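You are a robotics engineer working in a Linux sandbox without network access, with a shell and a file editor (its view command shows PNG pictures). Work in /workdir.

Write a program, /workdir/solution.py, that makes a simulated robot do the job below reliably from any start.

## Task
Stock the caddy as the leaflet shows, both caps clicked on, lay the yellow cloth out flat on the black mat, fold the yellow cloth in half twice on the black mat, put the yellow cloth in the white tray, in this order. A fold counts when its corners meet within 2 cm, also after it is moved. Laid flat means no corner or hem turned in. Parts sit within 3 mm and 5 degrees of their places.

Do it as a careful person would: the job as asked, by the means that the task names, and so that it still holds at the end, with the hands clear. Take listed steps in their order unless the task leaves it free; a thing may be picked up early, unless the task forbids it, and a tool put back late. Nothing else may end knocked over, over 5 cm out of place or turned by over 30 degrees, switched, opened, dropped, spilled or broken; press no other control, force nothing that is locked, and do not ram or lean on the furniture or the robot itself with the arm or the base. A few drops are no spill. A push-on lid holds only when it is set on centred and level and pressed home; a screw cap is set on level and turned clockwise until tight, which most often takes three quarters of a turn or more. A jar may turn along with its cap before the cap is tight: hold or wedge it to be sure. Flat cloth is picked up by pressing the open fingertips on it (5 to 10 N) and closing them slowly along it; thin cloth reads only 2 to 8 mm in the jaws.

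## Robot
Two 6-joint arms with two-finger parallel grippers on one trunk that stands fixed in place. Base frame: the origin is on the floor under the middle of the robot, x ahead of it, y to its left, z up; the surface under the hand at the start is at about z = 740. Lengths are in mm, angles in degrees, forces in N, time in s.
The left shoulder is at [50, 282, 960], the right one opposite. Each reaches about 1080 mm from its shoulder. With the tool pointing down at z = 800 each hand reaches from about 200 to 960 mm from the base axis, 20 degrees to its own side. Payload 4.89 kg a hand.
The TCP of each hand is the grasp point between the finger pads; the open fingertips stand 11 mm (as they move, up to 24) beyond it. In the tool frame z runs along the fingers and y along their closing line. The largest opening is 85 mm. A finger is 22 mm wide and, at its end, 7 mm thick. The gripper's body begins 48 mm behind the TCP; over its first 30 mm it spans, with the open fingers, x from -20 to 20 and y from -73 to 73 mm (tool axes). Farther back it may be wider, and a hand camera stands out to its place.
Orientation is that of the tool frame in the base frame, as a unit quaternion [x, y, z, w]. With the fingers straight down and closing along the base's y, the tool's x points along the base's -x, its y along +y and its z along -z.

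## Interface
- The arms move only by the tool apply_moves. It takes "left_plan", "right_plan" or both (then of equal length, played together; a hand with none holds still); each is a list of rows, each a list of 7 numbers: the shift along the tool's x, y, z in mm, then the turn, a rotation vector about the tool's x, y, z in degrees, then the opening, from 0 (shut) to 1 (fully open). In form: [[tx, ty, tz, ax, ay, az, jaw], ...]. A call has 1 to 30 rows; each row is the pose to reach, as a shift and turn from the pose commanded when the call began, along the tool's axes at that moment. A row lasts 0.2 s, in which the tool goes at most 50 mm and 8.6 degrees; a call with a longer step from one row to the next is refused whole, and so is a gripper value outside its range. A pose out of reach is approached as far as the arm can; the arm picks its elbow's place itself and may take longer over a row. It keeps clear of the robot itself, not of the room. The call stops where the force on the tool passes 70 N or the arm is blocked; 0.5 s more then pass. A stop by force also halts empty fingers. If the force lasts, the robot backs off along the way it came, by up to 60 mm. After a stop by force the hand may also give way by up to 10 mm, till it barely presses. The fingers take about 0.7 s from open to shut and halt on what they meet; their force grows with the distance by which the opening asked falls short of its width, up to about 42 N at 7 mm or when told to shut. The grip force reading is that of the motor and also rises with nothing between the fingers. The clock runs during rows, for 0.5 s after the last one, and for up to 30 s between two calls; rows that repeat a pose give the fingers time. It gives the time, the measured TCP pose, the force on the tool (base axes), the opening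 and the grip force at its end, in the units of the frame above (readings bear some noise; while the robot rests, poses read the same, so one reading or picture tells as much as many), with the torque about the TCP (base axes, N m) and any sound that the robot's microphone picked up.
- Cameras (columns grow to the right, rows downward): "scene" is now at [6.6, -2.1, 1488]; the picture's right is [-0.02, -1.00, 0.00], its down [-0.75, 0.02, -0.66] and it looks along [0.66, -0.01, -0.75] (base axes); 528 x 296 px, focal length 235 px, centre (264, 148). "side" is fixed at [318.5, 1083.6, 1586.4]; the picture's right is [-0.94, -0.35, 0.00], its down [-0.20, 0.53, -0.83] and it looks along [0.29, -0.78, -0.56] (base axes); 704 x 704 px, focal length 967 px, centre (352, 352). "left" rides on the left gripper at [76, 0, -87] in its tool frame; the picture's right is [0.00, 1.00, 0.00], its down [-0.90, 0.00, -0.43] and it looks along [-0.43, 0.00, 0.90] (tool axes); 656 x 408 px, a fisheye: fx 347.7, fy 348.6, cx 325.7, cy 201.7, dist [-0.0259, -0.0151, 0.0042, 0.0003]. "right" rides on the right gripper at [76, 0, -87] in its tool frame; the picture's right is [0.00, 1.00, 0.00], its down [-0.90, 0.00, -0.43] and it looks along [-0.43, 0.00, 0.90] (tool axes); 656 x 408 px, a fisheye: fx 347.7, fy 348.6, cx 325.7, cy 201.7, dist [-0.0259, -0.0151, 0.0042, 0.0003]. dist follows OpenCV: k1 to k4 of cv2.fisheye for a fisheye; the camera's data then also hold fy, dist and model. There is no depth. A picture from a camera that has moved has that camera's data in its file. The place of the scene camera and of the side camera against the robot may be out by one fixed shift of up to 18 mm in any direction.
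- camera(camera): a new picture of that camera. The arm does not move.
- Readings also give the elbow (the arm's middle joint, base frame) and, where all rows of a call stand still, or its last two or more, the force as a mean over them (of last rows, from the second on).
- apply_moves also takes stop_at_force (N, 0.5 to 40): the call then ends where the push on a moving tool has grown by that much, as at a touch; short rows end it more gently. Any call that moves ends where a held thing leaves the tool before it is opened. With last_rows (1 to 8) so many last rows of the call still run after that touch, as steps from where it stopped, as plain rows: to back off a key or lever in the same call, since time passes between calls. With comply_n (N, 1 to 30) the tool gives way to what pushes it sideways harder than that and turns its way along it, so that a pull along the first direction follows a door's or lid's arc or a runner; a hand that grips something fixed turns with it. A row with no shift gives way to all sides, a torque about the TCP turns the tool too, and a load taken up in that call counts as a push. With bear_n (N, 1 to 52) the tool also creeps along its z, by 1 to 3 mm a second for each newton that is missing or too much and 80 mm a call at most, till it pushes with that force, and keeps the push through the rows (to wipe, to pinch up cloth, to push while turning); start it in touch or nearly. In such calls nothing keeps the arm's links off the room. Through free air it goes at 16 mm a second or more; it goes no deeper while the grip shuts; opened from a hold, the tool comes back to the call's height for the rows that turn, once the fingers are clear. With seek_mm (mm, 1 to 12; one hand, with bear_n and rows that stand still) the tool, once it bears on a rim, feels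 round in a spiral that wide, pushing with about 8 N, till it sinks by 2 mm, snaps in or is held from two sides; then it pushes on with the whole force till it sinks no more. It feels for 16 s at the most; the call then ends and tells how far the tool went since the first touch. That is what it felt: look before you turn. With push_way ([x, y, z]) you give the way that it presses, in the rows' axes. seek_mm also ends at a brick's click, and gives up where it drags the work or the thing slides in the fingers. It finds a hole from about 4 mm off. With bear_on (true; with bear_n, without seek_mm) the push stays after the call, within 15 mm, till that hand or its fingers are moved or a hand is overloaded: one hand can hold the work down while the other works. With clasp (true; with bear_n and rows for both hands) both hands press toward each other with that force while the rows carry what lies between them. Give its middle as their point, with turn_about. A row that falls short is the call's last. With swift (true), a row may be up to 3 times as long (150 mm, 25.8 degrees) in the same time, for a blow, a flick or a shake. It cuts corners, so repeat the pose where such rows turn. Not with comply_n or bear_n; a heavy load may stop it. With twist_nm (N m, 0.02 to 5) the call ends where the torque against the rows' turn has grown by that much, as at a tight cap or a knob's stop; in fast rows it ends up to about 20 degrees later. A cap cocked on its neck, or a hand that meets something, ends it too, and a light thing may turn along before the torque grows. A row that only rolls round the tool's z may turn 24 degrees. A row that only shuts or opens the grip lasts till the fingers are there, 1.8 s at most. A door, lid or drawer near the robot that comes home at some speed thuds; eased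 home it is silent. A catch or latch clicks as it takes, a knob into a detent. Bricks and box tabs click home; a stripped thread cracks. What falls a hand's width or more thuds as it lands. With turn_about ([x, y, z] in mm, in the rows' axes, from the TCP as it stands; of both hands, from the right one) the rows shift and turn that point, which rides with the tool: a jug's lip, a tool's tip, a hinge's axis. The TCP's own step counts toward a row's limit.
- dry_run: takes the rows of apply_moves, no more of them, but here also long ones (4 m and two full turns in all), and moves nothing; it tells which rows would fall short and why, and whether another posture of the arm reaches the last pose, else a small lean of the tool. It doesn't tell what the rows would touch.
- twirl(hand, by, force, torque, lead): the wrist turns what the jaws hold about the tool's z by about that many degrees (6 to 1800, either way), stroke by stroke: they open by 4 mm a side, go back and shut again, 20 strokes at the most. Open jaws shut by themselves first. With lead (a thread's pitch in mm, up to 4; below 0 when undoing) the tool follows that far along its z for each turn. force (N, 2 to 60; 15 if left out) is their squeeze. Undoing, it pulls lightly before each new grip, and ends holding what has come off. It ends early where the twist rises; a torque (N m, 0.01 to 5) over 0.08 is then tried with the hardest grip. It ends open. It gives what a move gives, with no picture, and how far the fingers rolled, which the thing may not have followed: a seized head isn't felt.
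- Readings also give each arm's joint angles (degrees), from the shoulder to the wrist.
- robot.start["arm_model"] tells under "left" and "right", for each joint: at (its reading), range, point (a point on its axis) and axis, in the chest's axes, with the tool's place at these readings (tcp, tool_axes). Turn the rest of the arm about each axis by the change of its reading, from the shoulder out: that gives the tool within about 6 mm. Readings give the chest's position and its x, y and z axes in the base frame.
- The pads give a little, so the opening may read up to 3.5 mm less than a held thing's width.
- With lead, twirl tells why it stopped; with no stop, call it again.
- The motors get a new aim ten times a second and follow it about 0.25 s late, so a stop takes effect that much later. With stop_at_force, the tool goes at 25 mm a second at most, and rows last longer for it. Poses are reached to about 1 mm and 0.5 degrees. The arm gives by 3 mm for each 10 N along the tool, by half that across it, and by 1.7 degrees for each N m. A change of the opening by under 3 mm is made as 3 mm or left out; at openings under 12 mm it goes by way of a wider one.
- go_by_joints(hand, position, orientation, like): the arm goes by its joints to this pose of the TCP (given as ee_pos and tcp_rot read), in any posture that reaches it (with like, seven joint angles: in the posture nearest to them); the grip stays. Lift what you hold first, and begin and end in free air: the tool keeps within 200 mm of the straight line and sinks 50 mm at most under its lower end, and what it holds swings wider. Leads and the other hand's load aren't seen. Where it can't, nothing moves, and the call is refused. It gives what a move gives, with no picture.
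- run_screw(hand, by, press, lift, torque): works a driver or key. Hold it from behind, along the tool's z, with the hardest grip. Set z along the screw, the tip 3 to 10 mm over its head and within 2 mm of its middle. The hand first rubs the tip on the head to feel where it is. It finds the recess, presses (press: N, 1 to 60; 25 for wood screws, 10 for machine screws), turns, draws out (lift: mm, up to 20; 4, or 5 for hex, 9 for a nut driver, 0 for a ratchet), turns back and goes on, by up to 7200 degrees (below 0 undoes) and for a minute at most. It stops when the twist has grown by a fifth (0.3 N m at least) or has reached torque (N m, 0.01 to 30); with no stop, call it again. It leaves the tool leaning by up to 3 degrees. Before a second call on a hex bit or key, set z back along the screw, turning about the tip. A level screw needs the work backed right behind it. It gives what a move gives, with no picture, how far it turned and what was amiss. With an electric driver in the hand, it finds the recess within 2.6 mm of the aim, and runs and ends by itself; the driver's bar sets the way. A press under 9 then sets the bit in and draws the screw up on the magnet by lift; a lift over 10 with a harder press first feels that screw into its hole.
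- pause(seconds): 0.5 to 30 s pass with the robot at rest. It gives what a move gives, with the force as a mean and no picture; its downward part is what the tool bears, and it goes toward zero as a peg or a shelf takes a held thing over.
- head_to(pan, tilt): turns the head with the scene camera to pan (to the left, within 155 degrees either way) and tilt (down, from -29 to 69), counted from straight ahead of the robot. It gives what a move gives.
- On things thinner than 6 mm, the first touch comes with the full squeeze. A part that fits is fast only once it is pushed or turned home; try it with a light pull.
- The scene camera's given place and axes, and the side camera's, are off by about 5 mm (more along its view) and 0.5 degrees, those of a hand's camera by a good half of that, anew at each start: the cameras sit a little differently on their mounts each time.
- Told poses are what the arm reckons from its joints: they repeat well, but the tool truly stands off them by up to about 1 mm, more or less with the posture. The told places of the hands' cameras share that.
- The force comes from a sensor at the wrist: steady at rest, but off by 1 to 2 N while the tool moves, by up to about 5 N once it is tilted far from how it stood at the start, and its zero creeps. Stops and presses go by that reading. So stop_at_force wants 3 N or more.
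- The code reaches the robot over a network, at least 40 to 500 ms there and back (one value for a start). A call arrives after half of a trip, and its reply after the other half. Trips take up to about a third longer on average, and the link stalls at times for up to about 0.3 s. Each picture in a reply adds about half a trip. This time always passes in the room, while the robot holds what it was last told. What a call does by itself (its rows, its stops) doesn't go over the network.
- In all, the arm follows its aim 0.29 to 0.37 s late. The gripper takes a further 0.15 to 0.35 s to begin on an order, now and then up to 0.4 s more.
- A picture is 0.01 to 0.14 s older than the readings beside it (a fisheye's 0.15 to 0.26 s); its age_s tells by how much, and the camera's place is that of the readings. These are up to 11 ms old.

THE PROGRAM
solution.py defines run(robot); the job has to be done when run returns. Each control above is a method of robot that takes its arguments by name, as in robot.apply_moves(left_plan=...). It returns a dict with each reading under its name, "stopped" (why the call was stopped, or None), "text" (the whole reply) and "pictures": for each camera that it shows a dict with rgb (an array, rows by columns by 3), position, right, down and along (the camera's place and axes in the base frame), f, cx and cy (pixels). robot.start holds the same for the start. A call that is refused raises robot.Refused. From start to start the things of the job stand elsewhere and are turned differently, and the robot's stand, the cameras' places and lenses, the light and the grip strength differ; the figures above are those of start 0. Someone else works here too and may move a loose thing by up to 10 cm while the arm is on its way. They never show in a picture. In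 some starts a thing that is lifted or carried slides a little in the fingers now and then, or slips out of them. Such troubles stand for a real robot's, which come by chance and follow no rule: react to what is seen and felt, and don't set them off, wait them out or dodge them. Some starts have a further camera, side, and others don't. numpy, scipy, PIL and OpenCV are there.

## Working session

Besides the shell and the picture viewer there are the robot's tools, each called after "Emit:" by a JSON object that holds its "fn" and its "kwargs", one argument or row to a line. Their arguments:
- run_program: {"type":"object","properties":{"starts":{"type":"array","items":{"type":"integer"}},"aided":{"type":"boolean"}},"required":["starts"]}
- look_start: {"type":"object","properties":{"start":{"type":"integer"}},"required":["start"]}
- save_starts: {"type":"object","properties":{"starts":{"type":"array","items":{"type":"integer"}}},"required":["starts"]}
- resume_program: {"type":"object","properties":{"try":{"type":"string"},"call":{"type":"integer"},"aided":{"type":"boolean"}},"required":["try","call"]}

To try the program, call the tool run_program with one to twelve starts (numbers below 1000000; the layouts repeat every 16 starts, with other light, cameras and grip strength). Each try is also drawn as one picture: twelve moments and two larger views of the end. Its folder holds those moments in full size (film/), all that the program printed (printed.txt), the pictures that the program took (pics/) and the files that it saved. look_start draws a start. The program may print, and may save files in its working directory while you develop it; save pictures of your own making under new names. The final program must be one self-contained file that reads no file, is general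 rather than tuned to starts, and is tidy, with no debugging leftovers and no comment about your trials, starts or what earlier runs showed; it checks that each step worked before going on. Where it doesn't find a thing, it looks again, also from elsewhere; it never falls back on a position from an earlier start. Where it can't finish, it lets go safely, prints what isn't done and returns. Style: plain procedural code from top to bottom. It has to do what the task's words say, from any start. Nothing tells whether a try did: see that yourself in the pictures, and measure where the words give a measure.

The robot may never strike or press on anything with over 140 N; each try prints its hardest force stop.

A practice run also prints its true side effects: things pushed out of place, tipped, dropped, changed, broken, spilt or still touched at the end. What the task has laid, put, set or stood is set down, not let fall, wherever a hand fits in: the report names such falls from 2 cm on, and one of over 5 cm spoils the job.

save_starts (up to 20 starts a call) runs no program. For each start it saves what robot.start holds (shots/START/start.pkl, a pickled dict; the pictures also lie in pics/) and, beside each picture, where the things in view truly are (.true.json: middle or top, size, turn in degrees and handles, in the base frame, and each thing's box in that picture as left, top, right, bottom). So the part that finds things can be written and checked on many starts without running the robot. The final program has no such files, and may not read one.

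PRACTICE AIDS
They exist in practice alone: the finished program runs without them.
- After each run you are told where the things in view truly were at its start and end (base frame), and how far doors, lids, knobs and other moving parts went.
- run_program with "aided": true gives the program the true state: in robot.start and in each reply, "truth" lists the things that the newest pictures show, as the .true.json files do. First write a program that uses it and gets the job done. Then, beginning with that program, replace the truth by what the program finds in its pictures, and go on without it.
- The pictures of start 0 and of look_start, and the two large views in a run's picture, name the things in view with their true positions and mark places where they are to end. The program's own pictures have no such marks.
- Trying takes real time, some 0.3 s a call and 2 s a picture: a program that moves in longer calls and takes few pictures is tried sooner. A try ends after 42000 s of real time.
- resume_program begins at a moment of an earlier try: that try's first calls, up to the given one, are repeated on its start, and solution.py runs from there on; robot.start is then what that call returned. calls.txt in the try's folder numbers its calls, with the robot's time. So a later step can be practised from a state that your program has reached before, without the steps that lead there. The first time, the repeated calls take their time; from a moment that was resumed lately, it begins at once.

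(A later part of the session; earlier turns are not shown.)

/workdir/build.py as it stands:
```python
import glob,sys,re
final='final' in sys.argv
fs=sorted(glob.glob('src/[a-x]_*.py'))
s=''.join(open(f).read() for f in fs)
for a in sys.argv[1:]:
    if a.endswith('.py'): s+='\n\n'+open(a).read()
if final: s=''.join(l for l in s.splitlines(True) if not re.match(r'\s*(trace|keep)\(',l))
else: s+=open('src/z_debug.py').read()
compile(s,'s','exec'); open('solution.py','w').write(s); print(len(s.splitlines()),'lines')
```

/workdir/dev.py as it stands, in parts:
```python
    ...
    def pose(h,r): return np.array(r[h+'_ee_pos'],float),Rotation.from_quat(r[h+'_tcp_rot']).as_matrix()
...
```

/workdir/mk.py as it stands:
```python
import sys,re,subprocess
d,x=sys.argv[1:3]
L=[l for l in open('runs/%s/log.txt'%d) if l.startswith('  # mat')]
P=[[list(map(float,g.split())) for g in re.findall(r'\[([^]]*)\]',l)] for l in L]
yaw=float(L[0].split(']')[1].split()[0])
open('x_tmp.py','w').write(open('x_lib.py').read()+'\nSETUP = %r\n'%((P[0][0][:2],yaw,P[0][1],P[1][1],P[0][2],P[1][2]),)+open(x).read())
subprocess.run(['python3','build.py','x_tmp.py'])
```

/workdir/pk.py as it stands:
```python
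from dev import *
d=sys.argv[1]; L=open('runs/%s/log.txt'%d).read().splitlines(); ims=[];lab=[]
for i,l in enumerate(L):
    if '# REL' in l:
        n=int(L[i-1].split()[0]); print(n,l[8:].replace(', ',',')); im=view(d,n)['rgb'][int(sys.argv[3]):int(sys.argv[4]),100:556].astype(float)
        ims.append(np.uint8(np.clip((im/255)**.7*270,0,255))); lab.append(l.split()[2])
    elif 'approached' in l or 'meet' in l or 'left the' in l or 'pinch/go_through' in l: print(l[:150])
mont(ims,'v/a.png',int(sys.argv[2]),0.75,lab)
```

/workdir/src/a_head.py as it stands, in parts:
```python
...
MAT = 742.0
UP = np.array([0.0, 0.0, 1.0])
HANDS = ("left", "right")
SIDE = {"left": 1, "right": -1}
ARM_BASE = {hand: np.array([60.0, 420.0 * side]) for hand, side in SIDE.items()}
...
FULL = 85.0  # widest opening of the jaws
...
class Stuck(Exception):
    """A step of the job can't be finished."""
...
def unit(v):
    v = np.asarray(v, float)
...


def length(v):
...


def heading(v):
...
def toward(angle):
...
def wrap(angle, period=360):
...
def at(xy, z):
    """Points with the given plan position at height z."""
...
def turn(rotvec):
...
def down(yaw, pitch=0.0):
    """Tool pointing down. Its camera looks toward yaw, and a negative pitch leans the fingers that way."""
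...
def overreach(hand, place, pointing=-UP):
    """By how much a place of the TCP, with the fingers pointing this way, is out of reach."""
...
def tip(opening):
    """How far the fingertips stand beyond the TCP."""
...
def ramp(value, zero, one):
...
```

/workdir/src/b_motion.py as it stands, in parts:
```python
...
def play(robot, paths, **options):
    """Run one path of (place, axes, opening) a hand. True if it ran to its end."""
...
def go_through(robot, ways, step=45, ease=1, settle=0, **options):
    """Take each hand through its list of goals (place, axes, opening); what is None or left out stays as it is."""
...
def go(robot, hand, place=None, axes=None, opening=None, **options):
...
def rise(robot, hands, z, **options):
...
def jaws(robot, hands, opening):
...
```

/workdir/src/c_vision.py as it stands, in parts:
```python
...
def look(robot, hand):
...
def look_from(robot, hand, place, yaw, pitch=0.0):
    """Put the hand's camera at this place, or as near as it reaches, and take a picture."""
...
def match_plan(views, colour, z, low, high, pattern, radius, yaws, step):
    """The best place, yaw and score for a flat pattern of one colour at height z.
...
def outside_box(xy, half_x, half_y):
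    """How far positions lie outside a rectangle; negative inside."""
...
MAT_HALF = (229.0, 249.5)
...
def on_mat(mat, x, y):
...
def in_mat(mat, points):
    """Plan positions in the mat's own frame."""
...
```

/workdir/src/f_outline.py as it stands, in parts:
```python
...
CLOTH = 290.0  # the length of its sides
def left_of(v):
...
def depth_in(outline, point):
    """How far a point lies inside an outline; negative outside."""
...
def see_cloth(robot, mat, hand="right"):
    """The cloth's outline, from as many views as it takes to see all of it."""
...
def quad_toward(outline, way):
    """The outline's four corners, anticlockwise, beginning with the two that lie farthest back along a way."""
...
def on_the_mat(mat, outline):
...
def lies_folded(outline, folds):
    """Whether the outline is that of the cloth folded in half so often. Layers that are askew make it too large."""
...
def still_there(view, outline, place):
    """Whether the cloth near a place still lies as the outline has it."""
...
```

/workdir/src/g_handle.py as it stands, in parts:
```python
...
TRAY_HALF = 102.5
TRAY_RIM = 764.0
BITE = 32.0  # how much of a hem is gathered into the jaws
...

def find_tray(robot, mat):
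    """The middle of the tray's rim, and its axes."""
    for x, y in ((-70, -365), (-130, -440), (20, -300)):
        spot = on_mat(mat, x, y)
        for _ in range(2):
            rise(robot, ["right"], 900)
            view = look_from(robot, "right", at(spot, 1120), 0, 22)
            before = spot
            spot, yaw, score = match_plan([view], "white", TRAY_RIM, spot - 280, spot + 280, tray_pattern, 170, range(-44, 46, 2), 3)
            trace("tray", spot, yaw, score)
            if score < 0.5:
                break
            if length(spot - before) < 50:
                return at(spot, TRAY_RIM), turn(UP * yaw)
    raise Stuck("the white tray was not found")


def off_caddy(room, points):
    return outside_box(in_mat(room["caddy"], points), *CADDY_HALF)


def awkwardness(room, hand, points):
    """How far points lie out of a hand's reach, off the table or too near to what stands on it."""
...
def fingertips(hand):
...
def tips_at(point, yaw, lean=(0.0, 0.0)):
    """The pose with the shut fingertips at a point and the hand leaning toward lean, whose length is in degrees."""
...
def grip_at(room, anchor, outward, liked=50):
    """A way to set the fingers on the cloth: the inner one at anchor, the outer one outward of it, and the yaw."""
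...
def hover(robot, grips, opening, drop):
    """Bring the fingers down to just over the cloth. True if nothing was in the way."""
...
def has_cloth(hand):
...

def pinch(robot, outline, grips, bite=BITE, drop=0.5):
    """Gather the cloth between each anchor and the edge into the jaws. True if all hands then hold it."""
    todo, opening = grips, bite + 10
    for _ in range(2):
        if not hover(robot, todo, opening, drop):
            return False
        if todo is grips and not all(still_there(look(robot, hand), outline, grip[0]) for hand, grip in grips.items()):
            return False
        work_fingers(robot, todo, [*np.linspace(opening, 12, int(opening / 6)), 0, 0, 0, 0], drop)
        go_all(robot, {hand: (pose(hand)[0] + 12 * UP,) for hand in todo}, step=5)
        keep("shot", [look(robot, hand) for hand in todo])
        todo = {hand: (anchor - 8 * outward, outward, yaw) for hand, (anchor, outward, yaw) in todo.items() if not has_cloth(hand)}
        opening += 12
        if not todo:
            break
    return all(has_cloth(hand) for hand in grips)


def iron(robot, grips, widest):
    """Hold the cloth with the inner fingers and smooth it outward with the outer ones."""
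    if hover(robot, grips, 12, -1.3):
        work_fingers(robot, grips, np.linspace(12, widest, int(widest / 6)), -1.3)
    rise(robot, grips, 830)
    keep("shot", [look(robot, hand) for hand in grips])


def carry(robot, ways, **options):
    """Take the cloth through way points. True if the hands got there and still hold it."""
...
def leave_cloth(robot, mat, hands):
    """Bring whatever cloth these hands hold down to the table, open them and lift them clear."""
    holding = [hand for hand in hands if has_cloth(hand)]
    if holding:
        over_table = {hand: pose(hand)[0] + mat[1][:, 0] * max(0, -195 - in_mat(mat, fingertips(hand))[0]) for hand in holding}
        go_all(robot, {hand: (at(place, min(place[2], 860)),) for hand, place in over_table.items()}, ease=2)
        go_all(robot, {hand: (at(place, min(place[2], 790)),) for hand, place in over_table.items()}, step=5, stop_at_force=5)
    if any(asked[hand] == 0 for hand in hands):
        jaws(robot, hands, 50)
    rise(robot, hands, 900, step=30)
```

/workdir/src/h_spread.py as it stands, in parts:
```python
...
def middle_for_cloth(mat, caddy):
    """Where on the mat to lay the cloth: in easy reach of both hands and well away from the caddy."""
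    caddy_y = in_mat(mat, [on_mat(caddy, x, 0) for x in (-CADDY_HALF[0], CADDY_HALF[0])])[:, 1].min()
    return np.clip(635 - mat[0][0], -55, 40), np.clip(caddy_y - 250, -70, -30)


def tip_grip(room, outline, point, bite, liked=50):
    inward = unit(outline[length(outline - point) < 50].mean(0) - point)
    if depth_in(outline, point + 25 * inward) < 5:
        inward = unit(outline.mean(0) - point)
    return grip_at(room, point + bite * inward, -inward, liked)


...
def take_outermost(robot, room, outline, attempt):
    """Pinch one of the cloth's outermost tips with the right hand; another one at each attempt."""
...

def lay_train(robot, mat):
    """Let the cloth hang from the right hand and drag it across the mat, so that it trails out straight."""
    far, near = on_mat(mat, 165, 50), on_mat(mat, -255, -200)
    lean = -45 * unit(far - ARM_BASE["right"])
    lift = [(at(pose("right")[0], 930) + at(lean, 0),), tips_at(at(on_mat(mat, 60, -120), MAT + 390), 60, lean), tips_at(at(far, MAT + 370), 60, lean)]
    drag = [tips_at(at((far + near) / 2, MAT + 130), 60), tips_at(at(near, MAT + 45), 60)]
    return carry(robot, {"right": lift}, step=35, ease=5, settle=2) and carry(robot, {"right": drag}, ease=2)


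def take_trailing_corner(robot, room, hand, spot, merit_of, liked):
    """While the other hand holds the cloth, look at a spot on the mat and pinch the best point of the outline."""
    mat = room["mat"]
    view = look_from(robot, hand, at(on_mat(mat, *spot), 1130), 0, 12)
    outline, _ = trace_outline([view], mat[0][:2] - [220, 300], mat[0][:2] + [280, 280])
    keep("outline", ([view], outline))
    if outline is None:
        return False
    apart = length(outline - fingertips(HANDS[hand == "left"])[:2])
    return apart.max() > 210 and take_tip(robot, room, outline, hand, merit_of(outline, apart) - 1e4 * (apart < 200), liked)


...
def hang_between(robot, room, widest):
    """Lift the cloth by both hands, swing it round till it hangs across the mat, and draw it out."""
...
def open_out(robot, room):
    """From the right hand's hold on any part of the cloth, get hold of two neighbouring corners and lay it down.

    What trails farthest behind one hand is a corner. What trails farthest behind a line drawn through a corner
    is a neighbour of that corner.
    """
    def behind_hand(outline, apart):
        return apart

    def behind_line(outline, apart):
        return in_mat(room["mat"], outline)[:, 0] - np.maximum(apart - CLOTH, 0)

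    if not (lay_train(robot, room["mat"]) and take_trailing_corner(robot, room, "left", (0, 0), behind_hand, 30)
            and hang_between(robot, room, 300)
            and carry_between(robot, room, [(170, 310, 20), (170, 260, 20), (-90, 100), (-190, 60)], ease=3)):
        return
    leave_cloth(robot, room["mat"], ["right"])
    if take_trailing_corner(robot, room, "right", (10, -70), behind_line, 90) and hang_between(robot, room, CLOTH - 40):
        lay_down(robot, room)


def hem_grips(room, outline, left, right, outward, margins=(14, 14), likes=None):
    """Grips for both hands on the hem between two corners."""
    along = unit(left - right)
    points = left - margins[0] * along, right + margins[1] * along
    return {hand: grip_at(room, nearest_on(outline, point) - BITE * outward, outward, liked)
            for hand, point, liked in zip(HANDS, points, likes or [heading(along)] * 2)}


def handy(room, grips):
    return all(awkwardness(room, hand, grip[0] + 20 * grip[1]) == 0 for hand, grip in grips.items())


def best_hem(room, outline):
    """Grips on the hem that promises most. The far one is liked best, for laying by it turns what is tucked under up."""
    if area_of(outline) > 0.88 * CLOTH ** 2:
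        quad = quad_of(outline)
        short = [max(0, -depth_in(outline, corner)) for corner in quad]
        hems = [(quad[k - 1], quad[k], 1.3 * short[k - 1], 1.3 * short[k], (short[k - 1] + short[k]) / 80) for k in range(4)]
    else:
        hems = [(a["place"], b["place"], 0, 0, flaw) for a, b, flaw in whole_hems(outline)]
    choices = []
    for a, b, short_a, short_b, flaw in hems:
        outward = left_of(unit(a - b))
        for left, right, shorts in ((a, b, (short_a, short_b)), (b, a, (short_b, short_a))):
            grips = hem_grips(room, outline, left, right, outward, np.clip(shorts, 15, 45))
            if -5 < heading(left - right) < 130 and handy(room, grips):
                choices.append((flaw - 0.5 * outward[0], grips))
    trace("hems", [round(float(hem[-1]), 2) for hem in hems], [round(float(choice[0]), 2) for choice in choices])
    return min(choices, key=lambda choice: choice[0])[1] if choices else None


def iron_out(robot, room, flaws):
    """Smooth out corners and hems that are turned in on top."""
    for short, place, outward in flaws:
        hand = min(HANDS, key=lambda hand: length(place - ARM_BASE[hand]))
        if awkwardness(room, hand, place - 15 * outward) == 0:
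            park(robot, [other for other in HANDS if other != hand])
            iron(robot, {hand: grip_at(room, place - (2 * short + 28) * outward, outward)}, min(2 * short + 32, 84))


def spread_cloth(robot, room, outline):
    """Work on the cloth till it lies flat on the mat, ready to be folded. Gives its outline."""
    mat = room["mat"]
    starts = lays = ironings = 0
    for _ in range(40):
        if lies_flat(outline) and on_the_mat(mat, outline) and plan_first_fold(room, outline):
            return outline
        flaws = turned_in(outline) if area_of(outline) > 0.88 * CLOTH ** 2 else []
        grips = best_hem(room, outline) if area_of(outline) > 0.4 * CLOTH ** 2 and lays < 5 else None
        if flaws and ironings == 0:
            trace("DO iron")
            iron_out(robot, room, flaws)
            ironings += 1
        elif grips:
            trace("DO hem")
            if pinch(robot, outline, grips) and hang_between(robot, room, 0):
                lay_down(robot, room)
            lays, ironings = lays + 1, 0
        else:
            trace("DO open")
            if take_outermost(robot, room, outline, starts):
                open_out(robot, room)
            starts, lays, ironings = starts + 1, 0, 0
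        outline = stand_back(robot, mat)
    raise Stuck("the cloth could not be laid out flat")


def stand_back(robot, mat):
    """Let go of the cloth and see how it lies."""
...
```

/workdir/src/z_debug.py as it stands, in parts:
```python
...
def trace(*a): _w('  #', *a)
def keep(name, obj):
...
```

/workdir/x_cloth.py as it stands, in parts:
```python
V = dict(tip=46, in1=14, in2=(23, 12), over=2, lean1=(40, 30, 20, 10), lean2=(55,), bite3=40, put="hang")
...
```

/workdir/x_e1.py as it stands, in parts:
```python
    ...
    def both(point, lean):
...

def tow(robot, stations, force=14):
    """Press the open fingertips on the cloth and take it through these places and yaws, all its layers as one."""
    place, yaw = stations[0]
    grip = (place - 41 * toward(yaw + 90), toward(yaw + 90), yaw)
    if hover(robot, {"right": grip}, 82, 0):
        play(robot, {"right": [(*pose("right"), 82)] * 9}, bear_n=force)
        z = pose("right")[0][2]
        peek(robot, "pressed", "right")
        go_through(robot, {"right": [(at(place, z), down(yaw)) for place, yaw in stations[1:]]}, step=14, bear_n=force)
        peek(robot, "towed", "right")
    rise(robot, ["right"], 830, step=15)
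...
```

Emit:
{"fn": "resume_program", "kwargs": {
  "try": "045_start138",
  "call": 179,
  "aided": true
}}

```text
start 138: the program crashed; ended at 349 s after 24 calls; force stops 0; side effects: none; picture: runs/048_start138/film.png
truly, at the start (base frame, mm): cleaning caddy middle [627.0, 406.0, 756.0], turned -164.0 degrees; screen spray middle [761.0, 353.0, 792.0], turned 1.0 degrees; dusting brush middle [484.0, 330.0, 787.0], turned -70.0 degrees; swab tube middle [700.0, 296.0, 773.0], turned 176.0 degrees; spray cap middle [567.0, 301.0, 754.0], turned 152.0 degrees; swab tube top middle [476.0, 413.0, 750.0], turned 157.0 degrees; yellow cloth middle [932.0, -305.0, 765.0], its own corners [[919.0, -321.0, 742.0], [1030.0, -302.0, 742.0], [907.0, -366.0, 741.0], [839.0, -339.0, 741.0]], 19% lying open; black mat top [652.0, 14.0, 742.0], turned -88.0 degrees; white tray top [597.0, -354.0, 744.0], turned -88.0 degrees; white tray middle [597.0, -354.0, 752.0], turned -88.0 degrees; bit packet middle [675.0, -531.0, 748.0], turned -2.0 degrees; pick tin middle [770.0, -527.0, 748.0], turned -88.0 degrees; battery packet middle [555.0, -536.0, 748.0], turned 5.0 degrees; leaflet middle [1001.0, 31.0, 873.0], turned -86.0 degrees
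truly, at the end (base frame, mm): cleaning caddy middle [627.0, 406.0, 756.0], turned -164.0 degrees; screen spray middle [761.0, 353.0, 792.0], turned 1.0 degrees; dusting brush middle [484.0, 330.0, 787.0], turned -70.0 degrees; swab tube middle [700.0, 296.0, 773.0], turned 176.0 degrees; spray cap middle [567.0, 301.0, 754.0], turned 152.0 degrees; swab tube top middle [476.0, 413.0, 750.0], turned 157.0 degrees; yellow cloth middle [469.0, 13.0, 752.0], its own corners [[398.0, 64.0, 753.0], [401.0, 55.0, 749.0], [415.0, 67.0, 743.0], [414.0, 67.0, 749.0]], 20% lying open; black mat top [652.0, 14.0, 742.0], turned -88.0 degrees; white tray top [597.0, -354.0, 744.0], turned -88.0 degrees; white tray middle [597.0, -354.0, 752.0], turned -88.0 degrees
Traceback (most recent call last):
  File "solution.py", line 1756, in run
    _run(_Spy(robot))
    ~~~~^^^^^^^^^^^^^
  File "solution.py", line 1701, in run
    take_by_faces(robot, room, two_points(*quad[:2]))
    ~~~~~~~~~~~~~^^^^^^^^^^^^^^^^^^^^^^^^^^^^^^^^^^^^
  File "solution.py", line 1625, in take_by_faces
    assert go_through(robot, {hand: [under(hand, 0, 66, -22 * ahead), under(hand, 0, 66)] for hand in HANDS}, step=5, stop_at_force=6)
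           ~~~~~~~~~~^^^^^^^^^^^^^^^^^^^^^^^^^^^^^^^^^^^^^^^^^^^^^^^^^^^^^^^^^^^^^^^^^^^^^^^^^^^^^^^^^^^^^^^^^^^^^^^^^^^^^^^^^^^^^^^^^
AssertionError
```

```bash
cd /workdir && d=$(ls runs | tail -1); python3 pk.py $d 4 130 380; grep -E 'TRUE|quad|folded|take_by_faces 13|tow/' runs/$d/log.txt | grep -v CAM| cut -c1-170
```

```text
9 pressed [699,-163] [[8,-8,12],[0,0,9],[-3,-7,0],[-3,-7,2]]
12 towed [408,51] [[-3,11,6],[0,0,9],[15,14,0],[12,13,5]]
13 rise/go_through 7 t325 5s r [425.4, 13.9, 784.0] F[0, 1, 0] w81.9 g0 row 5 (right hand): the held thing left the tool; the commanded  
  # TRUE [[708, -172, 751], [699, -163, 750], [696, -170, 743], [696, -171, 746]] 0.26 773.00 gaps [3, 9, 10, 13, 13, 15]
10 tow/go_through 30 t320 34s r [594.8, 60.6, 731.9] F[3, 3, 9] w87.2 g3  
11 tow/go_through 13 t323 18s r [429.3, 15.6, 728.2] F[7, 1, 13] w88.1 g4  
  # TRUE [[398, 64, 753], [401, 55, 749], [415, 67, 743], [414, 67, 749]] 0.20 786.00 gaps [6, 10, 17, 18, 19, 20]
  # quad [[-248.72   63.16] [-265.27  -14.7 ] [-136.08  -81.27] [ -87.22   64.31]]
```

View /workdir/v/a.png

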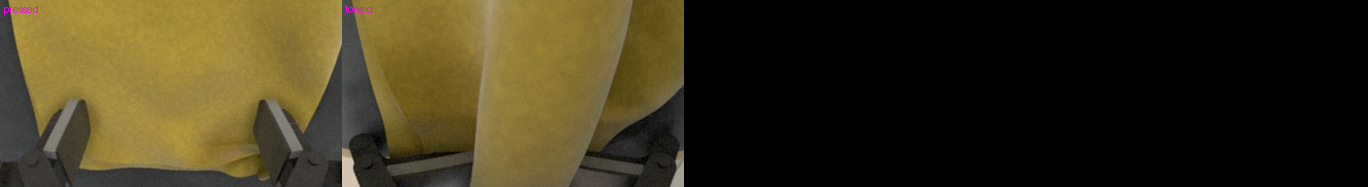

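```bash
cd /workdir && sed -i 's/force=14/force=6/; s/place - 41 \* toward/place - 15 * toward/; s/grip}, 82, 0)/grip}, 30, 0)/; s/"right"), 82)\]/"right"), 30)]/' x_edge.py x_e1.py
sed -i 's/^    take_by_faces(robot, room, two_points(\*quad\[:2\]))/    assert abs(np.diff(in_mat(mat, quad[:2])[:, 0])) < 25\n&/' x_e1.py
python3 mk.py 026_start138 x_e1.py
```

```text
1758 lines
```

Emit:
{"fn": "resume_program", "kwargs": {
  "try": "045_start138",
  "call": 179,
  "aided": true
}}

```text
start 138: the program ran to its end; ended at 386 s after 48 calls; force stops 0; side effects: none; picture: runs/049_start138/film.png
truly, at the start (base frame, mm): cleaning caddy middle [627.0, 406.0, 756.0], turned -164.0 degrees; screen spray middle [761.0, 353.0, 792.0], turned 1.0 degrees; dusting brush middle [484.0, 330.0, 787.0], turned -70.0 degrees; swab tube middle [700.0, 296.0, 773.0], turned 176.0 degrees; spray cap middle [567.0, 301.0, 754.0], turned 152.0 degrees; swab tube top middle [476.0, 413.0, 750.0], turned 157.0 degrees; yellow cloth middle [932.0, -305.0, 765.0], its own corners [[919.0, -321.0, 742.0], [1030.0, -302.0, 742.0], [907.0, -366.0, 741.0], [839.0, -339.0, 741.0]], 19% lying open; black mat top [652.0, 14.0, 742.0], turned -88.0 degrees; white tray top [597.0, -354.0, 744.0], turned -88.0 degrees; white tray middle [597.0, -354.0, 752.0], turned -88.0 degrees; bit packet middle [675.0, -531.0, 748.0], turned -2.0 degrees; pick tin middle [770.0, -527.0, 748.0], turned -88.0 degrees; battery packet middle [555.0, -536.0, 748.0], turned 5.0 degrees; leaflet middle [1001.0, 31.0, 873.0], turned -86.0 degrees
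truly, at the end (base frame, mm): cleaning caddy middle [627.0, 406.0, 756.0], turned -164.0 degrees; screen spray middle [761.0, 353.0, 792.0], turned 1.0 degrees; dusting brush middle [484.0, 330.0, 787.0], turned -70.0 degrees; swab tube middle [700.0, 296.0, 773.0], turned 176.0 degrees; spray cap middle [567.0, 301.0, 754.0], turned 152.0 degrees; swab tube top middle [476.0, 413.0, 750.0], turned 157.0 degrees; yellow cloth middle [604.0, -358.0, 749.0], its own corners [[526.0, -289.0, 750.0], [535.0, -296.0, 751.0], [539.0, -289.0, 745.0], [537.0, -290.0, 748.0]], 26% lying open; black mat top [652.0, 14.0, 742.0], turned -88.0 degrees; white tray top [597.0, -354.0, 744.0], turned -88.0 degrees; leaflet middle [1001.0, 31.0, 873.0], turned -86.0 degrees
truly, parts that move: teal kit box inner wall turns from 90 (shut) to 0 (open) degrees: -0 at the start, -0 to -0 on the way, -0 at the end; teal kit box wall top turns from 90 (shut) to 0 (open) degrees: -0 at the start, -0 to -0 on the way, -0 at the end; teal kit box front wall turns from 90 (shut) to 0 (open) degrees: -0 at the start, -0 to -0 on the way, -0 at the end; teal kit box right front ear turns from 90 (shut) to 0 (open) degrees: -0 at the start, -0 to -0 on the way, -0 at the end
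```

```bash
cd /workdir && d=$(ls runs | tail -1); python3 pk.py $d 4 130 380; grep -E 'TRUE|quad|folded|take_by_faces 13|tow/' runs/$d/log.txt | grep -v CAM| cut -c1-170
```

```text
9 pressed [699,-163] [[9,-8,10],[0,0,7],[-3,-7,0],[-3,-7,4]]
12 towed [396,78] [[-8,9,3],[0,0,3],[7,8,-4],[5,9,-1]]
25 under [396,79] [[-5,8,0],[0,0,11],[6,7,-4],[5,8,5]]
27 up [423,75] [[-12,8,34],[0,0,39],[-4,11,21],[-3,10,26]]
29 shut [408,75] [[-3,8,34],[0,0,32],[7,11,18],[4,9,23]]
31 hanging [517,79] [[-3,9,212],[0,0,208],[1,11,194],[0,9,199]]
33 above [665,-295] [[-3,9,186],[0,0,183],[4,11,169],[2,9,174]]
35 half [595,-298] [[-3,9,109],[0,0,106],[4,10,91],[2,9,97]]
37 down [552,-300] [[-3,9,41],[0,0,38],[4,10,23],[2,9,29]]
39 open [541,-300] [[-1,8,34],[0,0,28],[1,10,12],[1,9,20]]
41 off [535,-296] [[-9,7,7],[0,0,8],[4,7,2],[2,6,5]]
42 offL [535,-296] [[-9,7,7],[0,0,8],[4,7,2],[2,6,5]]
  # TRUE [[708, -172, 751], [699, -163, 750], [696, -170, 743], [696, -171, 746]] 0.26 773.00 gaps [3, 9, 10, 13, 13, 15]
10 tow/go_through 30 t319 36s r [596.2, 61.0, 769.2] F[3, 3, 6] w29.9 g0  
11 tow/go_through 13 t322 19s r [428.5, 16.6, 769.4] F[2, 1, 4] w29.9 g0  
  # TRUE [[388, 88, 742], [396, 78, 743], [402, 86, 739], [401, 87, 741]] 0.26 764.00 gaps [2, 10, 11, 13, 13, 14]
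  # quad [[-256.38   86.5 ] [-265.5   -56.81] [-118.28  -70.3 ] [-107.99   80.56]]
28 take_by_faces 13 t354 13s l [408.0, 69.1, 774.0] F[2, 0, 3] w4.1 g41 r [405.2, -31.4, 773.4] F[1, 1, 2] w4.4 g12  
  # TRUE [[526, -289, 750], [535, -296, 751], [539, -289, 745], [537, -290, 748]] 0.26 767.00 gaps [4, 7, 10, 11, 11, 14]
  # folded? 2 [-6.12 -5.41  1.01  1.69] 9.51 5.82
```

View /workdir/v/a.png

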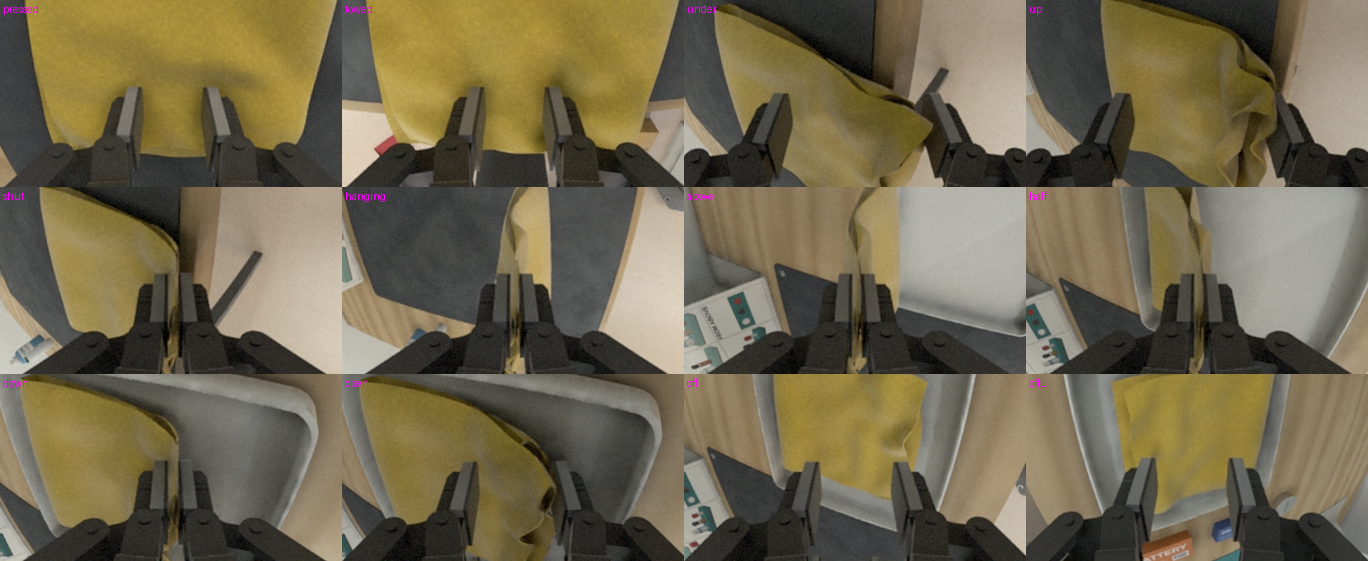

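```bash
cd /workdir && cat t11.py | head -20; python3 t11.py 037 | cut -c1-120
```

```text
import re,glob,sys,numpy as np
for d in sorted(glob.glob('runs/%s_*'%sys.argv[1])):
    L=open(d+'/log.txt').read().splitlines(); n=0
    for i,l in enumerate(L):
        if l[0].isdigit(): n=l.split()[0]
        if '# TRUE' in l and float(l.split(']] ')[1].split()[0])>=0.96:
            c=np.array(eval(l[l.index('[['):l.index(']]')+2])); f=next((x for x in L[i:i+4] if 'flat?' in x),''); do=next((x.split()[2] for x in L[i:i+8] if '# DO' in x),'')
            pl=next((x[9:] for x in L[i:i+4] if '# plan' in x),'')
            print(d[14:],n,l.split(']] ')[1].split()[0],'z',(c[:,2]-743).tolist(),re.sub(r'\s+',' ',re.sub(r'(?<!0)\.\d*|(?<=\d0)\.\d*|(?<=[\[ -]0)\.\d*(?=[\] ])(?! \[)','',f[10:])),do,pl.replace('.0','') if re.search('[1-9]',pl) else '')
162 301 0.98 z [3, 4, 12, 10] 1 [289 296 287 290 ] [0 2 1 4] [ 2 10 3 4] iron 
162 314 0.98 z [3, 4, 12, 9] 1 [290 297 286 290 ] [0 2 0 4] [2 5 2 4] fold1 
163 210 0.97 z [13, 30, 2, 0] 1 [291 295 293 287 ] [1 0 1 1] [17 4 4 0] hem 
163 230 1.00 z [0, 0, 2, 13] 1 [295 292 295 295] [0 1 0 0] [4 4 2 6] hem [0, 12, 0, 0]
163 250 0.98 z [5, 16, 3, 0] 1 [292 293 298 289] [1 1 0 0 ] [6 2 4 3] hem [0, 0, 12, 0]
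163 270 1.00 z [9, 0, 2, 13] 1 [294 289 295 288] [0 0 0 0] [1 4 2 5 ] hem [0, 0, 13, 0]
163 290 0.98 z [4, 16, 0, 0] 1 [294 293 298 287] [1 1 0 0] [5 1 4 1] hem [0, 0, 11, 0]
163 310 1.00 z [6, 0, 3, 12] 1 [294 293 298 288] [0 0 1 0] [3 1 1 6] open [0, 5, 0, 0]
164 231 1.00 z [0, 0, 13, 0] 1 [293 289 296 294] [2 0 1 0] [2 4 7 5] fold1 
165 225 1.00 z [11, 21, 0, 13] 1 [294 297 293 287] [1 0 0 0] [ 5 7 24 2] iron 
165 238 1.00 z [11, 15, 0, 13] 1 [294 296 292 288] [1 0 1 1] [4 8 6 2] hem 
165 258 1.00 z [0, 0, 10, 0] 1 [293 296 296 292] [0 1 0 0] [3 7 7 3] fold1 
166 268 0.99 z [9, 9, 10, 3] 1 [294 297 292 292] [0 0 0 0 ] [11 3 11 4] iron 
166 289 1.00 z [9, 9, 9, 0] 1 [295 293 294 295] [1 1 2 1] [11 2 7 4] hem 
166 309 1.00 z [11, 5, 0, 8] 1 [291 299 291 291] [0 0 0 2 ] [ 6 10 3 3] iron 
166 322 0.99 z [11, 5, 0, 6] 1 [290 299 292 291] [0 1 0 2 ] [7 6 4 3] fold1 
166 543 0.98 z [7, 0, 0, 10] 1 [289 293 293 294 ] [1 0 1 1 ] [4 7 4 6] fold1 
168 242 0.97 z [12, 0, 7, 22] 1 [286 297 300 282] [1 0 1 5] [ 2 22 2 26] iron 
168 263 0.98 z [12, 0, 6, 22] 1 [292 296 297 290 ] [0 0 1 1] [ 1 17 2 22] hem 
168 283 1.00 z [0, 24, 0, 0] 1 [296 294 296 294] [1 0 1 0] [19 3 8 4] iron 
168 296 1.00 z [0, 23, 0, 0] 1 [295 295 296 295 ] [1 0 1 0] [16 3 7 5] hem 
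168 316 1.00 z [5, 0, 8, 19] 1 [293 290 299 292 ] [2 0 0 1] [ 2 13 3 3] iron 
168 329 1.00 z [5, 0, 8, 21] 1 [292 290 298 292] [2 0 0 0] [ 1 11 3 2] hem 
168 349 0.99 z [0, 19, 0, 0] 1 [289 284 299 295] [1 0 0 0] [17 7 6 6] iron 
168 454 0.96 z [11, 9, 0, 0] 1 [293 297 293 278] [1 0 0 1] [16 11 6 7] iron 
168 475 0.97 z [6, 23, 0, 0] 1 [292 296 293 286] [2 0 0 0] [13 4 6 7] hem 
168 495 0.97 z [0, 0, 6, 18] 1 [290 294 298 286] [1 1 1 0] [ 2 10 8 2] iron 
168 508 0.98 z [0, 0, 6, 17] 1 [290 295 299 286] [2 0 1 1] [2 9 8 2] hem 
168 528 0.99 z [16, 19, 0, 0] 1 [295 286 298 287] [2 0 0 1] [11 4 7 5] iron 
168 541 0.99 z [16, 18, 0, 0] 1 [294 286 298 291] [3 0 0 0] [11 3 7 6] hem 
168 561 1.00 z [0, 0, 8, 16] 1 [293 292 300 290] [0 0 0 0] [ 4 11 7 3] iron 
168 574 0.99 z [0, 0, 8, 16] 1 [291 296 298 290 ] [0 0 0 0] [ 3 12 6 3] hem 
168 594 1.00 z [13, 18, 0, 0] 1 [295 292 297 282 ] [1 0 0 0] [6 4 8 5] fold1 
170 216 1.00 z [9, 12, 8, 0] 1 [291 296 296 290] [0 1 1 0] [4 4 5 1] fold1 
171 338 0.97 z [4, 0, 6, 4] 1 [291 295 294 285] [1 0 1 1] [3 6 1 8] iron 
171 351 0.97 z [4, 0, 6, 4] 1 [293 295 294 285] [1 0 1 1] [4 6 2 5] fold1 
```

```bash
cd /workdir && cp -r src src_old3 && cat > src/i_fold.py <<'E'


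# ---------------------------------------------------------------- the first fold

def plan_first_fold(room, outline):
    """Where the hands take the left hem and where they let it go on the right one. None if they can't reach."""
    far_left, near_left, near_right, far_right = quad_toward(outline, -room["mat"][1][:2, 1])
    way = unit(far_right + near_right - far_left - near_left)
    plans = [[hem_grips(room, outline, *corners[::order], outward, (V["in1"], V["in1"]), 0)
              for corners, outward in (((far_left, near_left), -way), ((far_right, near_right), way))] for order in (1, -1)]
    plan = min(plans, key=lambda plan: max(overreach(hand, at(grips[hand][0], MAT)) for grips in plan for hand in HANDS))
    trace("plan", [float(awkwardness(room, h, g[h][0] + 20 * g[h][1]).round()) for g in plan for h in HANDS])
    return plan if all(handy(room, grips) for grips in plan) else None


def arc(start, end):
    """Way points for fingertips that take a hem over, each with how far on the hand is with its change of lean."""
    return [(at((start + end - np.cos(a) * (end - start)) / 2, MAT + 10 + 70 * np.sin(a)), ramp(a, 0.7, 2.6))
            for a in np.linspace(0.35, np.pi, 9)]


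def turn_over(robot, ways):
    """Take the held hem over and let it go. True if all went well."""
    if not carry(robot, ways, step=25, ease=2, settle=1):
        return False
    keep("shot", [look(robot, hand) for hand in HANDS])
    jaws(robot, HANDS, 45)
    lift_off(robot, HANDS)
    return True


def first_fold(robot, room, outline):
    """The left hem goes onto the right one."""
    grips, ends = plan_first_fold(room, outline)
    ways = {hand: [tips_at(point, yaw, V["lean"] * share * way) for point, share in arc(grips[hand][0], end + V["over1"] * way)]
            for hand, (end, way, yaw) in ends.items()}
    if pinch(robot, outline, grips, drop=1.2) and turn_over(robot, ways):
        iron(robot, {hand: (end - 30 * way, way, yaw) for hand, (end, way, yaw) in ends.items()}, 68)
    return stand_back(robot, room["mat"])


# ---------------------------------------------------------------- taking folded cloth at the table's edge
# A pinch from above would crease the hems and could miss a layer, so the jaws take all layers by their faces.

TABLE_EDGE = -MAT_HALF[0] - 10  # in the mat's frame
OVERHANG = 32.0
DEPTH = 27.0  # how far the overhang goes into the jaws
TILT = 35.0  # how far the hands lean toward the robot to get under it
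TOW_POINT = 46.0  # how far inside its leading side the cloth is pressed when it is towed


def side_by_side(middle, yaw, lean):
    """Poses of both hands back to back, with their fingertips either side of a point, leaning back from yaw and a little apart."""
    left = at(toward(yaw + 90), 0)
    poses = {}
    for hand, side in SIDE.items():
        axes = turn(-lean * left) @ tips_at(middle, yaw - 90 * side, 6 * side * left[:2])[1]
        poses[hand] = middle + 50 * side * left - axes[:, 2] * tip(0), axes
    return poses


def cramped(poses):
    """Whether a wrist would come too near to its own shoulder."""
    return any(length((place - 265 * axes[:, 2])[:2] - ARM_BASE[hand]) < 290 for hand, (place, axes) in poses.items())


def through(stations):
    """The way of each hand through stations that give the goals of both."""
    return {hand: [station[hand] for station in stations] for hand in HANDS}


def tow(robot, outline, stations):
    """Press the fingertips on the cloth and slide it through these places and yaws, all its layers as one."""
    place, yaw = stations[0]
    grip = {"right": (place - 15 * toward(yaw + 90), toward(yaw + 90), yaw)}
    ready = hover(robot, grip, 30, 0) and still_there(look(robot, "right"), outline, place)
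    if ready:
        play(robot, {"right": [(*pose("right"), 30)] * 9}, bear_n=6)
        z = pose("right")[0][2]
        go_through(robot, {"right": [(at(place, z), down(yaw)) for place, yaw in stations[1:]]}, step=14, bear_n=6)
    lift_off(robot, ["right"])
    return ready


def tow_toward_edge(robot, mat, outline):
    """One tow of the cloth's near side to where both hands can get under it. False if it is there already."""
    ahead, left, yaw = mat[1][:2, 0], mat[1][:2, 1], heading(mat[1][:, 0])
    quad = quad_toward(outline, ahead)
    near, way = quad[:2].mean(0), left_of(unit(quad[0] - quad[1]))
    short = in_mat(mat, near)[0] - TABLE_EDGE + OVERHANG
    goal, skew = near - way * short / (way @ ahead), wrap(heading(-way) - yaw)
    aside = min((y for y in range(-400, 401, 5) if not cramped(side_by_side(at(goal + y * left, MAT), yaw, TILT))), key=abs)
    trace("edge", short, skew, aside)
    if abs(short) < 6 and abs(skew) < 8 and abs(aside) <= 10:
        return False
    if abs(aside) > 12 + short / 6:
        pin = quad.mean(0) + 25 * np.sign(aside) * left
        tow(robot, outline, [(pin, yaw + 90), (pin + (aside + 10 * np.sign(aside)) * left, yaw + 90)])
    else:
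        swing_by = np.clip(skew, -4, 4) - skew
        pin = goal - TOW_POINT * way + aside * left
        swung = pin - left * np.radians(swing_by) * (75 + 0.4 * length(quad[3] - quad[0]))
        tow(robot, outline, [(near - TOW_POINT * way, yaw), (pin, yaw), (swung, yaw + swing_by)])
    return True


def take_by_faces(robot, mat, outline):
    """Get a finger of each hand under the overhang, raise it and shut the jaws on it. True if both hands then hold it."""
    quad = quad_toward(outline, mat[1][:2, 0])
    hem, yaw = at(quad[:2].mean(0), MAT + 1), heading(quad[0] - quad[1]) - 90
    ahead = at(toward(yaw), 0)

    def under(raised, opening, offset=0.0):
        a = np.radians(raised)
        poses = side_by_side(hem + 36 * ((1 - np.cos(a)) * ahead + np.sin(a) * UP) + offset, yaw, TILT)
        return {hand: (place + axes @ [0, np.sign(axes[:, 1] @ ahead) * opening / 2, DEPTH + tip(0) - tip(opening)], axes, opening)
                for hand, (place, axes) in poses.items()}

    rise(robot, HANDS, 900)
    above = {hand: (place + 40 * SIDE[hand] * mat[1][:, 1], *rest) for hand, (place, *rest) in under(0, 70, 90 * ahead + 130 * UP).items()}
    if not (go_through(robot, through([above, under(0, 70, 45 * UP - 18 * ahead)]))
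            and still_there(look(robot, "right"), outline, quad[1])):
        return False
    if not go_through(robot, through([under(0, 70, -18 * ahead), under(0, 70)]), step=5, stop_at_force=6):
        go_through(robot, through([under(0, 70, 45 * UP - 18 * ahead)]), step=10)
        return False
    keep("shot", [look(robot, hand) for hand in HANDS])
    stations = [under(raised, 70) for raised in np.linspace(10, 90 - TILT, 6)]
    play(robot, through(stations + [under(90 - TILT, opening) for opening in [*np.linspace(64, 12, 9), 0, 0, 0, 0]]))
    keep("shot", [look(robot, hand) for hand in HANDS])
    return all(has_cloth(hand) for hand in HANDS)


def take_near_side(robot, mat, outline, folds):
    """Bring the folded cloth's near side over the table's edge and take it. Gives how the cloth lay, or None."""
    for _ in range(7):
        if not lies_folded(outline, folds):
            break
        if tow_toward_edge(robot, mat, outline):
            outline = see_cloth(robot, mat)
        elif take_by_faces(robot, mat, outline):
            return outline
        else:
            outline = stand_back(robot, mat)
    return None


def second_fold(robot, room, outline):
    """The near end goes onto the far one."""
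    mat = room["mat"]
    outline = take_near_side(robot, mat, outline, 1)
    if outline is not None:
        quad = quad_toward(outline, mat[1][:2, 0])
        first, last = heading(quad[0] - quad[1]) - 90, heading(quad[3] - quad[2]) - 90
        path = arc(quad[:2].mean(0) + DEPTH * toward(first), quad[2:].mean(0) - (DEPTH + 6 - V["over2"]) * toward(last))
        turn_over(robot, through([side_by_side(point, first + share * (last - first), TILT - share * (TILT + 15)) for point, share in path]))
    return stand_back(robot, mat)


# ---------------------------------------------------------------- putting the cloth in the tray

def turn_round(robot, room, outline):
    """Tow the folded cloth by its far side, where the hems lie, through a half turn and on to the table's edge.

    Gives its outline there, or None if it didn't follow.
    """
    mat, yaw = room["mat"], heading(room["mat"][1][:, 0])
    x, y = min(room["middle"][0], 0), room["middle"][1] - 5
    end = on_mat(mat, TABLE_EDGE - OVERHANG + TOW_POINT, y + 55)
    for _ in range(3):
        quad = quad_toward(outline, -toward(yaw))
        way = left_of(unit(quad[0] - quad[1]))
        bend = [(on_mat(mat, x, y) + 90 * toward(a) - 70 * toward(a + 90), a) for a in np.linspace(heading(way), yaw + 180, 13)]
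        towed = tow(robot, outline, [(quad[:2].mean(0) - TOW_POINT * way, heading(way)), *bend, (end, yaw + 180)])
        outline = see_cloth(robot, mat)
        if towed and length(outline.mean(0) - quad.mean(0)) > 20:
            return outline if depth_in(outline, end) > 15 else None
    return None


def over_tray(tray, x, z):
    """Poses of both hands over the tray. They lean toward the robot, which lengthens their reach, as far as there is room."""
    yaw = heading(tray[1][:, 0])
    lean = next((lean for lean in (25, 20, 15, 10, 5) if not cramped(side_by_side(at(on_mat(tray, -70, 0), MAT), yaw, lean))), 0)
    return side_by_side(at(on_mat(tray, x, 0), MAT + z), yaw, lean)


def hang_over_tray(robot, room):
    """Lift the cloth and bring it over the tray, wherever that is by then. True if it hangs there."""
    mat = room["mat"]
    held = (fingertips("left") + fingertips("right")) / 2
    lift = [side_by_side(held + mat[1] @ [x, 0, z], heading(mat[1][:, 0]), lean) for x, z, lean in ((25, 70, 25), (100, 175, 15))]
    if not carry(robot, through(lift), step=25, ease=3):
        return False
    keep("shot", [look(robot, hand) for hand in HANDS])
    for _ in range(3):
        if not carry(robot, through([over_tray(room["tray"], 30, 185)]), step=25, ease=4, settle=2):
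            return False
        before = room["tray"]
        room["tray"] = tray_in([look(robot, hand) for hand in HANDS], before[0][:2]) or before
        if length(room["tray"][0] - before[0]) < 15:
            break
    return True


def put_away(robot, room, outline):
    """Take the folded cloth by its hems, let it hang, and lay it into the tray with its crease first."""
    mat = room["mat"]
    room["tray"] = find_tray(robot, mat)
    outline = turn_round(robot, room, outline)
    if outline is not None and take_near_side(robot, mat, outline, 2) is not None and hang_over_tray(robot, room):
        laying = [over_tray(room["tray"], x, z) for x, z in ((74, 160), (74, 120), (8, 82), (-25, 44), (-37, 14))]
        if carry(robot, through(laying), step=15, ease=3):
            jaws(robot, HANDS, 36)
            away = [room["tray"][1] @ [x, 0, z] for x, z in ((-20, 3), (-30, 30), (-10, 90))]
            go_through(robot, {hand: [(pose(hand)[0] + step,) for step in away] for hand in HANDS}, step=10)
    return stand_back(robot, mat)


def in_tray(tray, outline):
    return outside_box(in_mat(tray, outline), TRAY_HALF, TRAY_HALF).max() < -1


def fold_and_put_away(robot, mat, caddy):
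    """Each step is judged by how the cloth lies after it. After a spoilt one the cloth is laid out afresh."""
    room = dict(mat=mat, caddy=caddy, tray=find_tray(robot, mat), middle=middle_for_cloth(mat, caddy))
    outline = see_cloth(robot, mat)
    for _ in range(8):
        outline = spread_cloth(robot, room, outline)
        trace("DO fold1")
        outline = first_fold(robot, room, outline)
        if not (lies_folded(outline, 1) and on_the_mat(mat, outline)):
            continue
        trace("DO fold2")
        outline = second_fold(robot, room, outline)
        if not (lies_folded(outline, 2) and on_the_mat(mat, outline)):
            continue
        trace("DO tray")
        outline = put_away(robot, room, outline)
        if lies_folded(outline, 2) and in_tray(room["tray"], outline):
            return
    raise Stuck("the cloth could not be folded and put in the tray")
E
python3 - <<'E'
import re
def sub(f,a,b,n=1):
    s=open(f).read(); assert s.count(a)>=1,(f,a); open(f,'w').write(s.replace(a,b) if n==0 else s.replace(a,b,n))
g='src/g_handle.py'; h='src/h_spread.py'
s=open(g).read()
a=s.index('def find_tray'); b=s.index('def off_caddy')
s=s[:a]+'''def tray_in(views, near):
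    """The middle of the tray's rim and its axes, or None if the views don't show it near that place."""
    spot, yaw, score = match_plan(views, "white", TRAY_RIM, near - 280, near + 280, tray_pattern, 170, range(-44, 46, 2), 3)
    trace("tray", spot, yaw, score)
    return (at(spot, TRAY_RIM), turn(UP * yaw)) if score > 0.5 else None


def find_tray(robot, mat):
    for x, y in ((-70, -365), (-130, -440), (20, -300)):
        spot = on_mat(mat, x, y)
        for _ in range(2):
            rise(robot, ["right"], 900)
            tray = tray_in([look_from(robot, "right", at(spot, 1120), 0, 22)], spot)
            if tray is None:
                break
            if length(tray[0][:2] - spot) < 50:
                return tray
            spot = tray[0][:2]
    raise Stuck("the white tray was not found")


'''+s[b:]
open(g,'w').write(s)
sub(g,'''def pinch(robot, outline, grips, bite=BITE, drop=0.5):
    """Gather the cloth between each anchor and the edge into the jaws. True if all hands then hold it."""
    todo, opening = grips, bite + 10
''','''def pinch(robot, outline, grips, opening=BITE + 10, drop=0.5):
    """Gather the cloth outward of each anchor into the jaws. True if all hands then hold it."""
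    todo = grips
''')
sub(g,'''def iron(robot''','''def lift_off(robot, hands, z=830):
    """Raise open hands clear of the cloth. Cloth that drops off a finger stops the move, which is then taken up again."""
    for _ in range(3):
        if rise(robot, hands, z, step=20):
            break


def iron(robot''')
sub(g,'    rise(robot, grips, 830)\n','    lift_off(robot, grips)\n')
sub(g,'    rise(robot, hands, 900, step=30)','    lift_off(robot, hands, 900)')
s=open(h).read()
a=s.index('def tip_grip'); b=s.index('def lay_train')
s=s[:a]+'''def inward_at(outline, point):
    inward = unit(outline[length(outline - point) < 70].mean(0) - point)
    return inward if depth_in(outline, point + 40 * inward) > 8 else unit(outline.mean(0) - point)


def take_tip(robot, room, outline, hand, merit, liked=50, skip=0):
    """Pinch the top layer behind that point of the outline which has the most merit and is not awkward to get at.

    skip: how many of the best points to pass over.
    """
    inward = np.array([inward_at(outline, point) for point in outline])
    awkward = awkwardness(room, hand, outline + (V["tip"] - 30) * inward)
    merit = merit - 3 * awkward
    for _ in range(skip):
        merit[length(outline - outline[merit.argmax()]) < 40] -= 150
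    best = merit.argmax()
    trace("tip", in_mat(room["mat"], outline[best]), awkward[best])
    grip = grip_at(room, outline[best] + V["tip"] * inward[best], -inward[best], liked)
    return awkward[best] < 25 and pinch(robot, outline, {hand: grip}, 30, 0.3)


'''+s[b:]
open(h,'w').write(s)
sub(h,'''    view = look_from(robot, hand, at(on_mat(mat, *spot), 1130), 0, 12)
''','''    go(robot, hand, opening=FULL, settle=1)
    view = look_from(robot, hand, at(on_mat(mat, *spot), 1130), 0, 22)
''')
sub(h,'apart.max() > 210 and take_tip(robot, room, outline, hand, merit_of(outline, apart) - 1e4 * (apart < 200), liked)','apart.max() > 190 and take_tip(robot, room, outline, hand, merit_of(outline, apart) - 1e4 * (apart < 180), liked)')
sub(h,'hang_between(robot, room, 300)','hang_between(robot, room, 320)')
sub(h,'np.maximum(apart - CLOTH, 0)','np.maximum(apart - CLOTH + 20, 0)')
sub(h,'''def hem_grips(room, outline, left, right, outward, margins=(14, 14), likes=None):''','''def hem_grips(room, outline, left, right, outward, margins, liked):''')
sub(h,'''outward, outward, liked)
            for hand, point, liked in zip(HANDS, points, likes or [heading(along)] * 2)}''','''outward, outward, liked) for hand, point in zip(HANDS, points)}''')
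sub(h,'np.clip(shorts, 15, 45))','np.clip(shorts, V["margin"], 45), heading(left - right))')
sub(h,'grip[0] + 20 * grip[1]) == 0 for','grip[0] + 20 * grip[1]) < 8 for')
sub(h,'if take_outermost(robot, room, outline, starts):','if take_tip(robot, room, outline, "right", length(outline - outline.mean(0)), skip=starts % 3):')
sub(h,'min(2 * short + 32, 84)','min(2 * short + 32, 70)')
sub(h,'np.clip(635 - mat[0][0], -55, 40)','np.clip(620 - mat[0][0], -60, 25)')
E
cat x_cloth.py; grep -n "V\b" fake.py | head; sed -n 1,12p fake.py | cut -c1-150
```

```text
V = dict(tip=46, in1=14, in2=(23, 12), over=2, lean1=(40, 30, 20, 10), lean2=(55,), bite3=40, put="hang")
_run0 = run
def run(robot):
    rng = np.random.default_rng(int(robot.start["pictures"]["scene"]["rgb"].sum()))
    for k, opts in {"put": ("drag", "hang")}.items():
        V[k] = opts[rng.integers(len(opts))]
        trace("V", k, V[k])
    _run0(robot)
40:    for dev.V['flip'] in (0,1): put_away(r,room,o); stand_back(r,mat)
# kinematic stand-in: catches crashes and refused rows only
from dev import *
import dev,tr
class R:
    class Refused(Exception): pass
    def __init__(s,poly): s.r={k:v for k,v in tr.start(0).items() if k!='pictures'}; s.r['stopped']=None; s.pic=tr.start(0)['pictures']; s.poly=poly; 
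    def apply_moves(s,**k):
        s.n+=1
        for h in HANDS:
            if h+'_plan' in k:
                P=np.array(k[h+'_plan']); assert len(P)<=30 and 0<=P[:,6].min() and P[:,6].max()<=1
                Q=np.vstack([np.zeros(7),P]); assert length(np.diff(Q[:,:3],axis=0)).max()<=50
```

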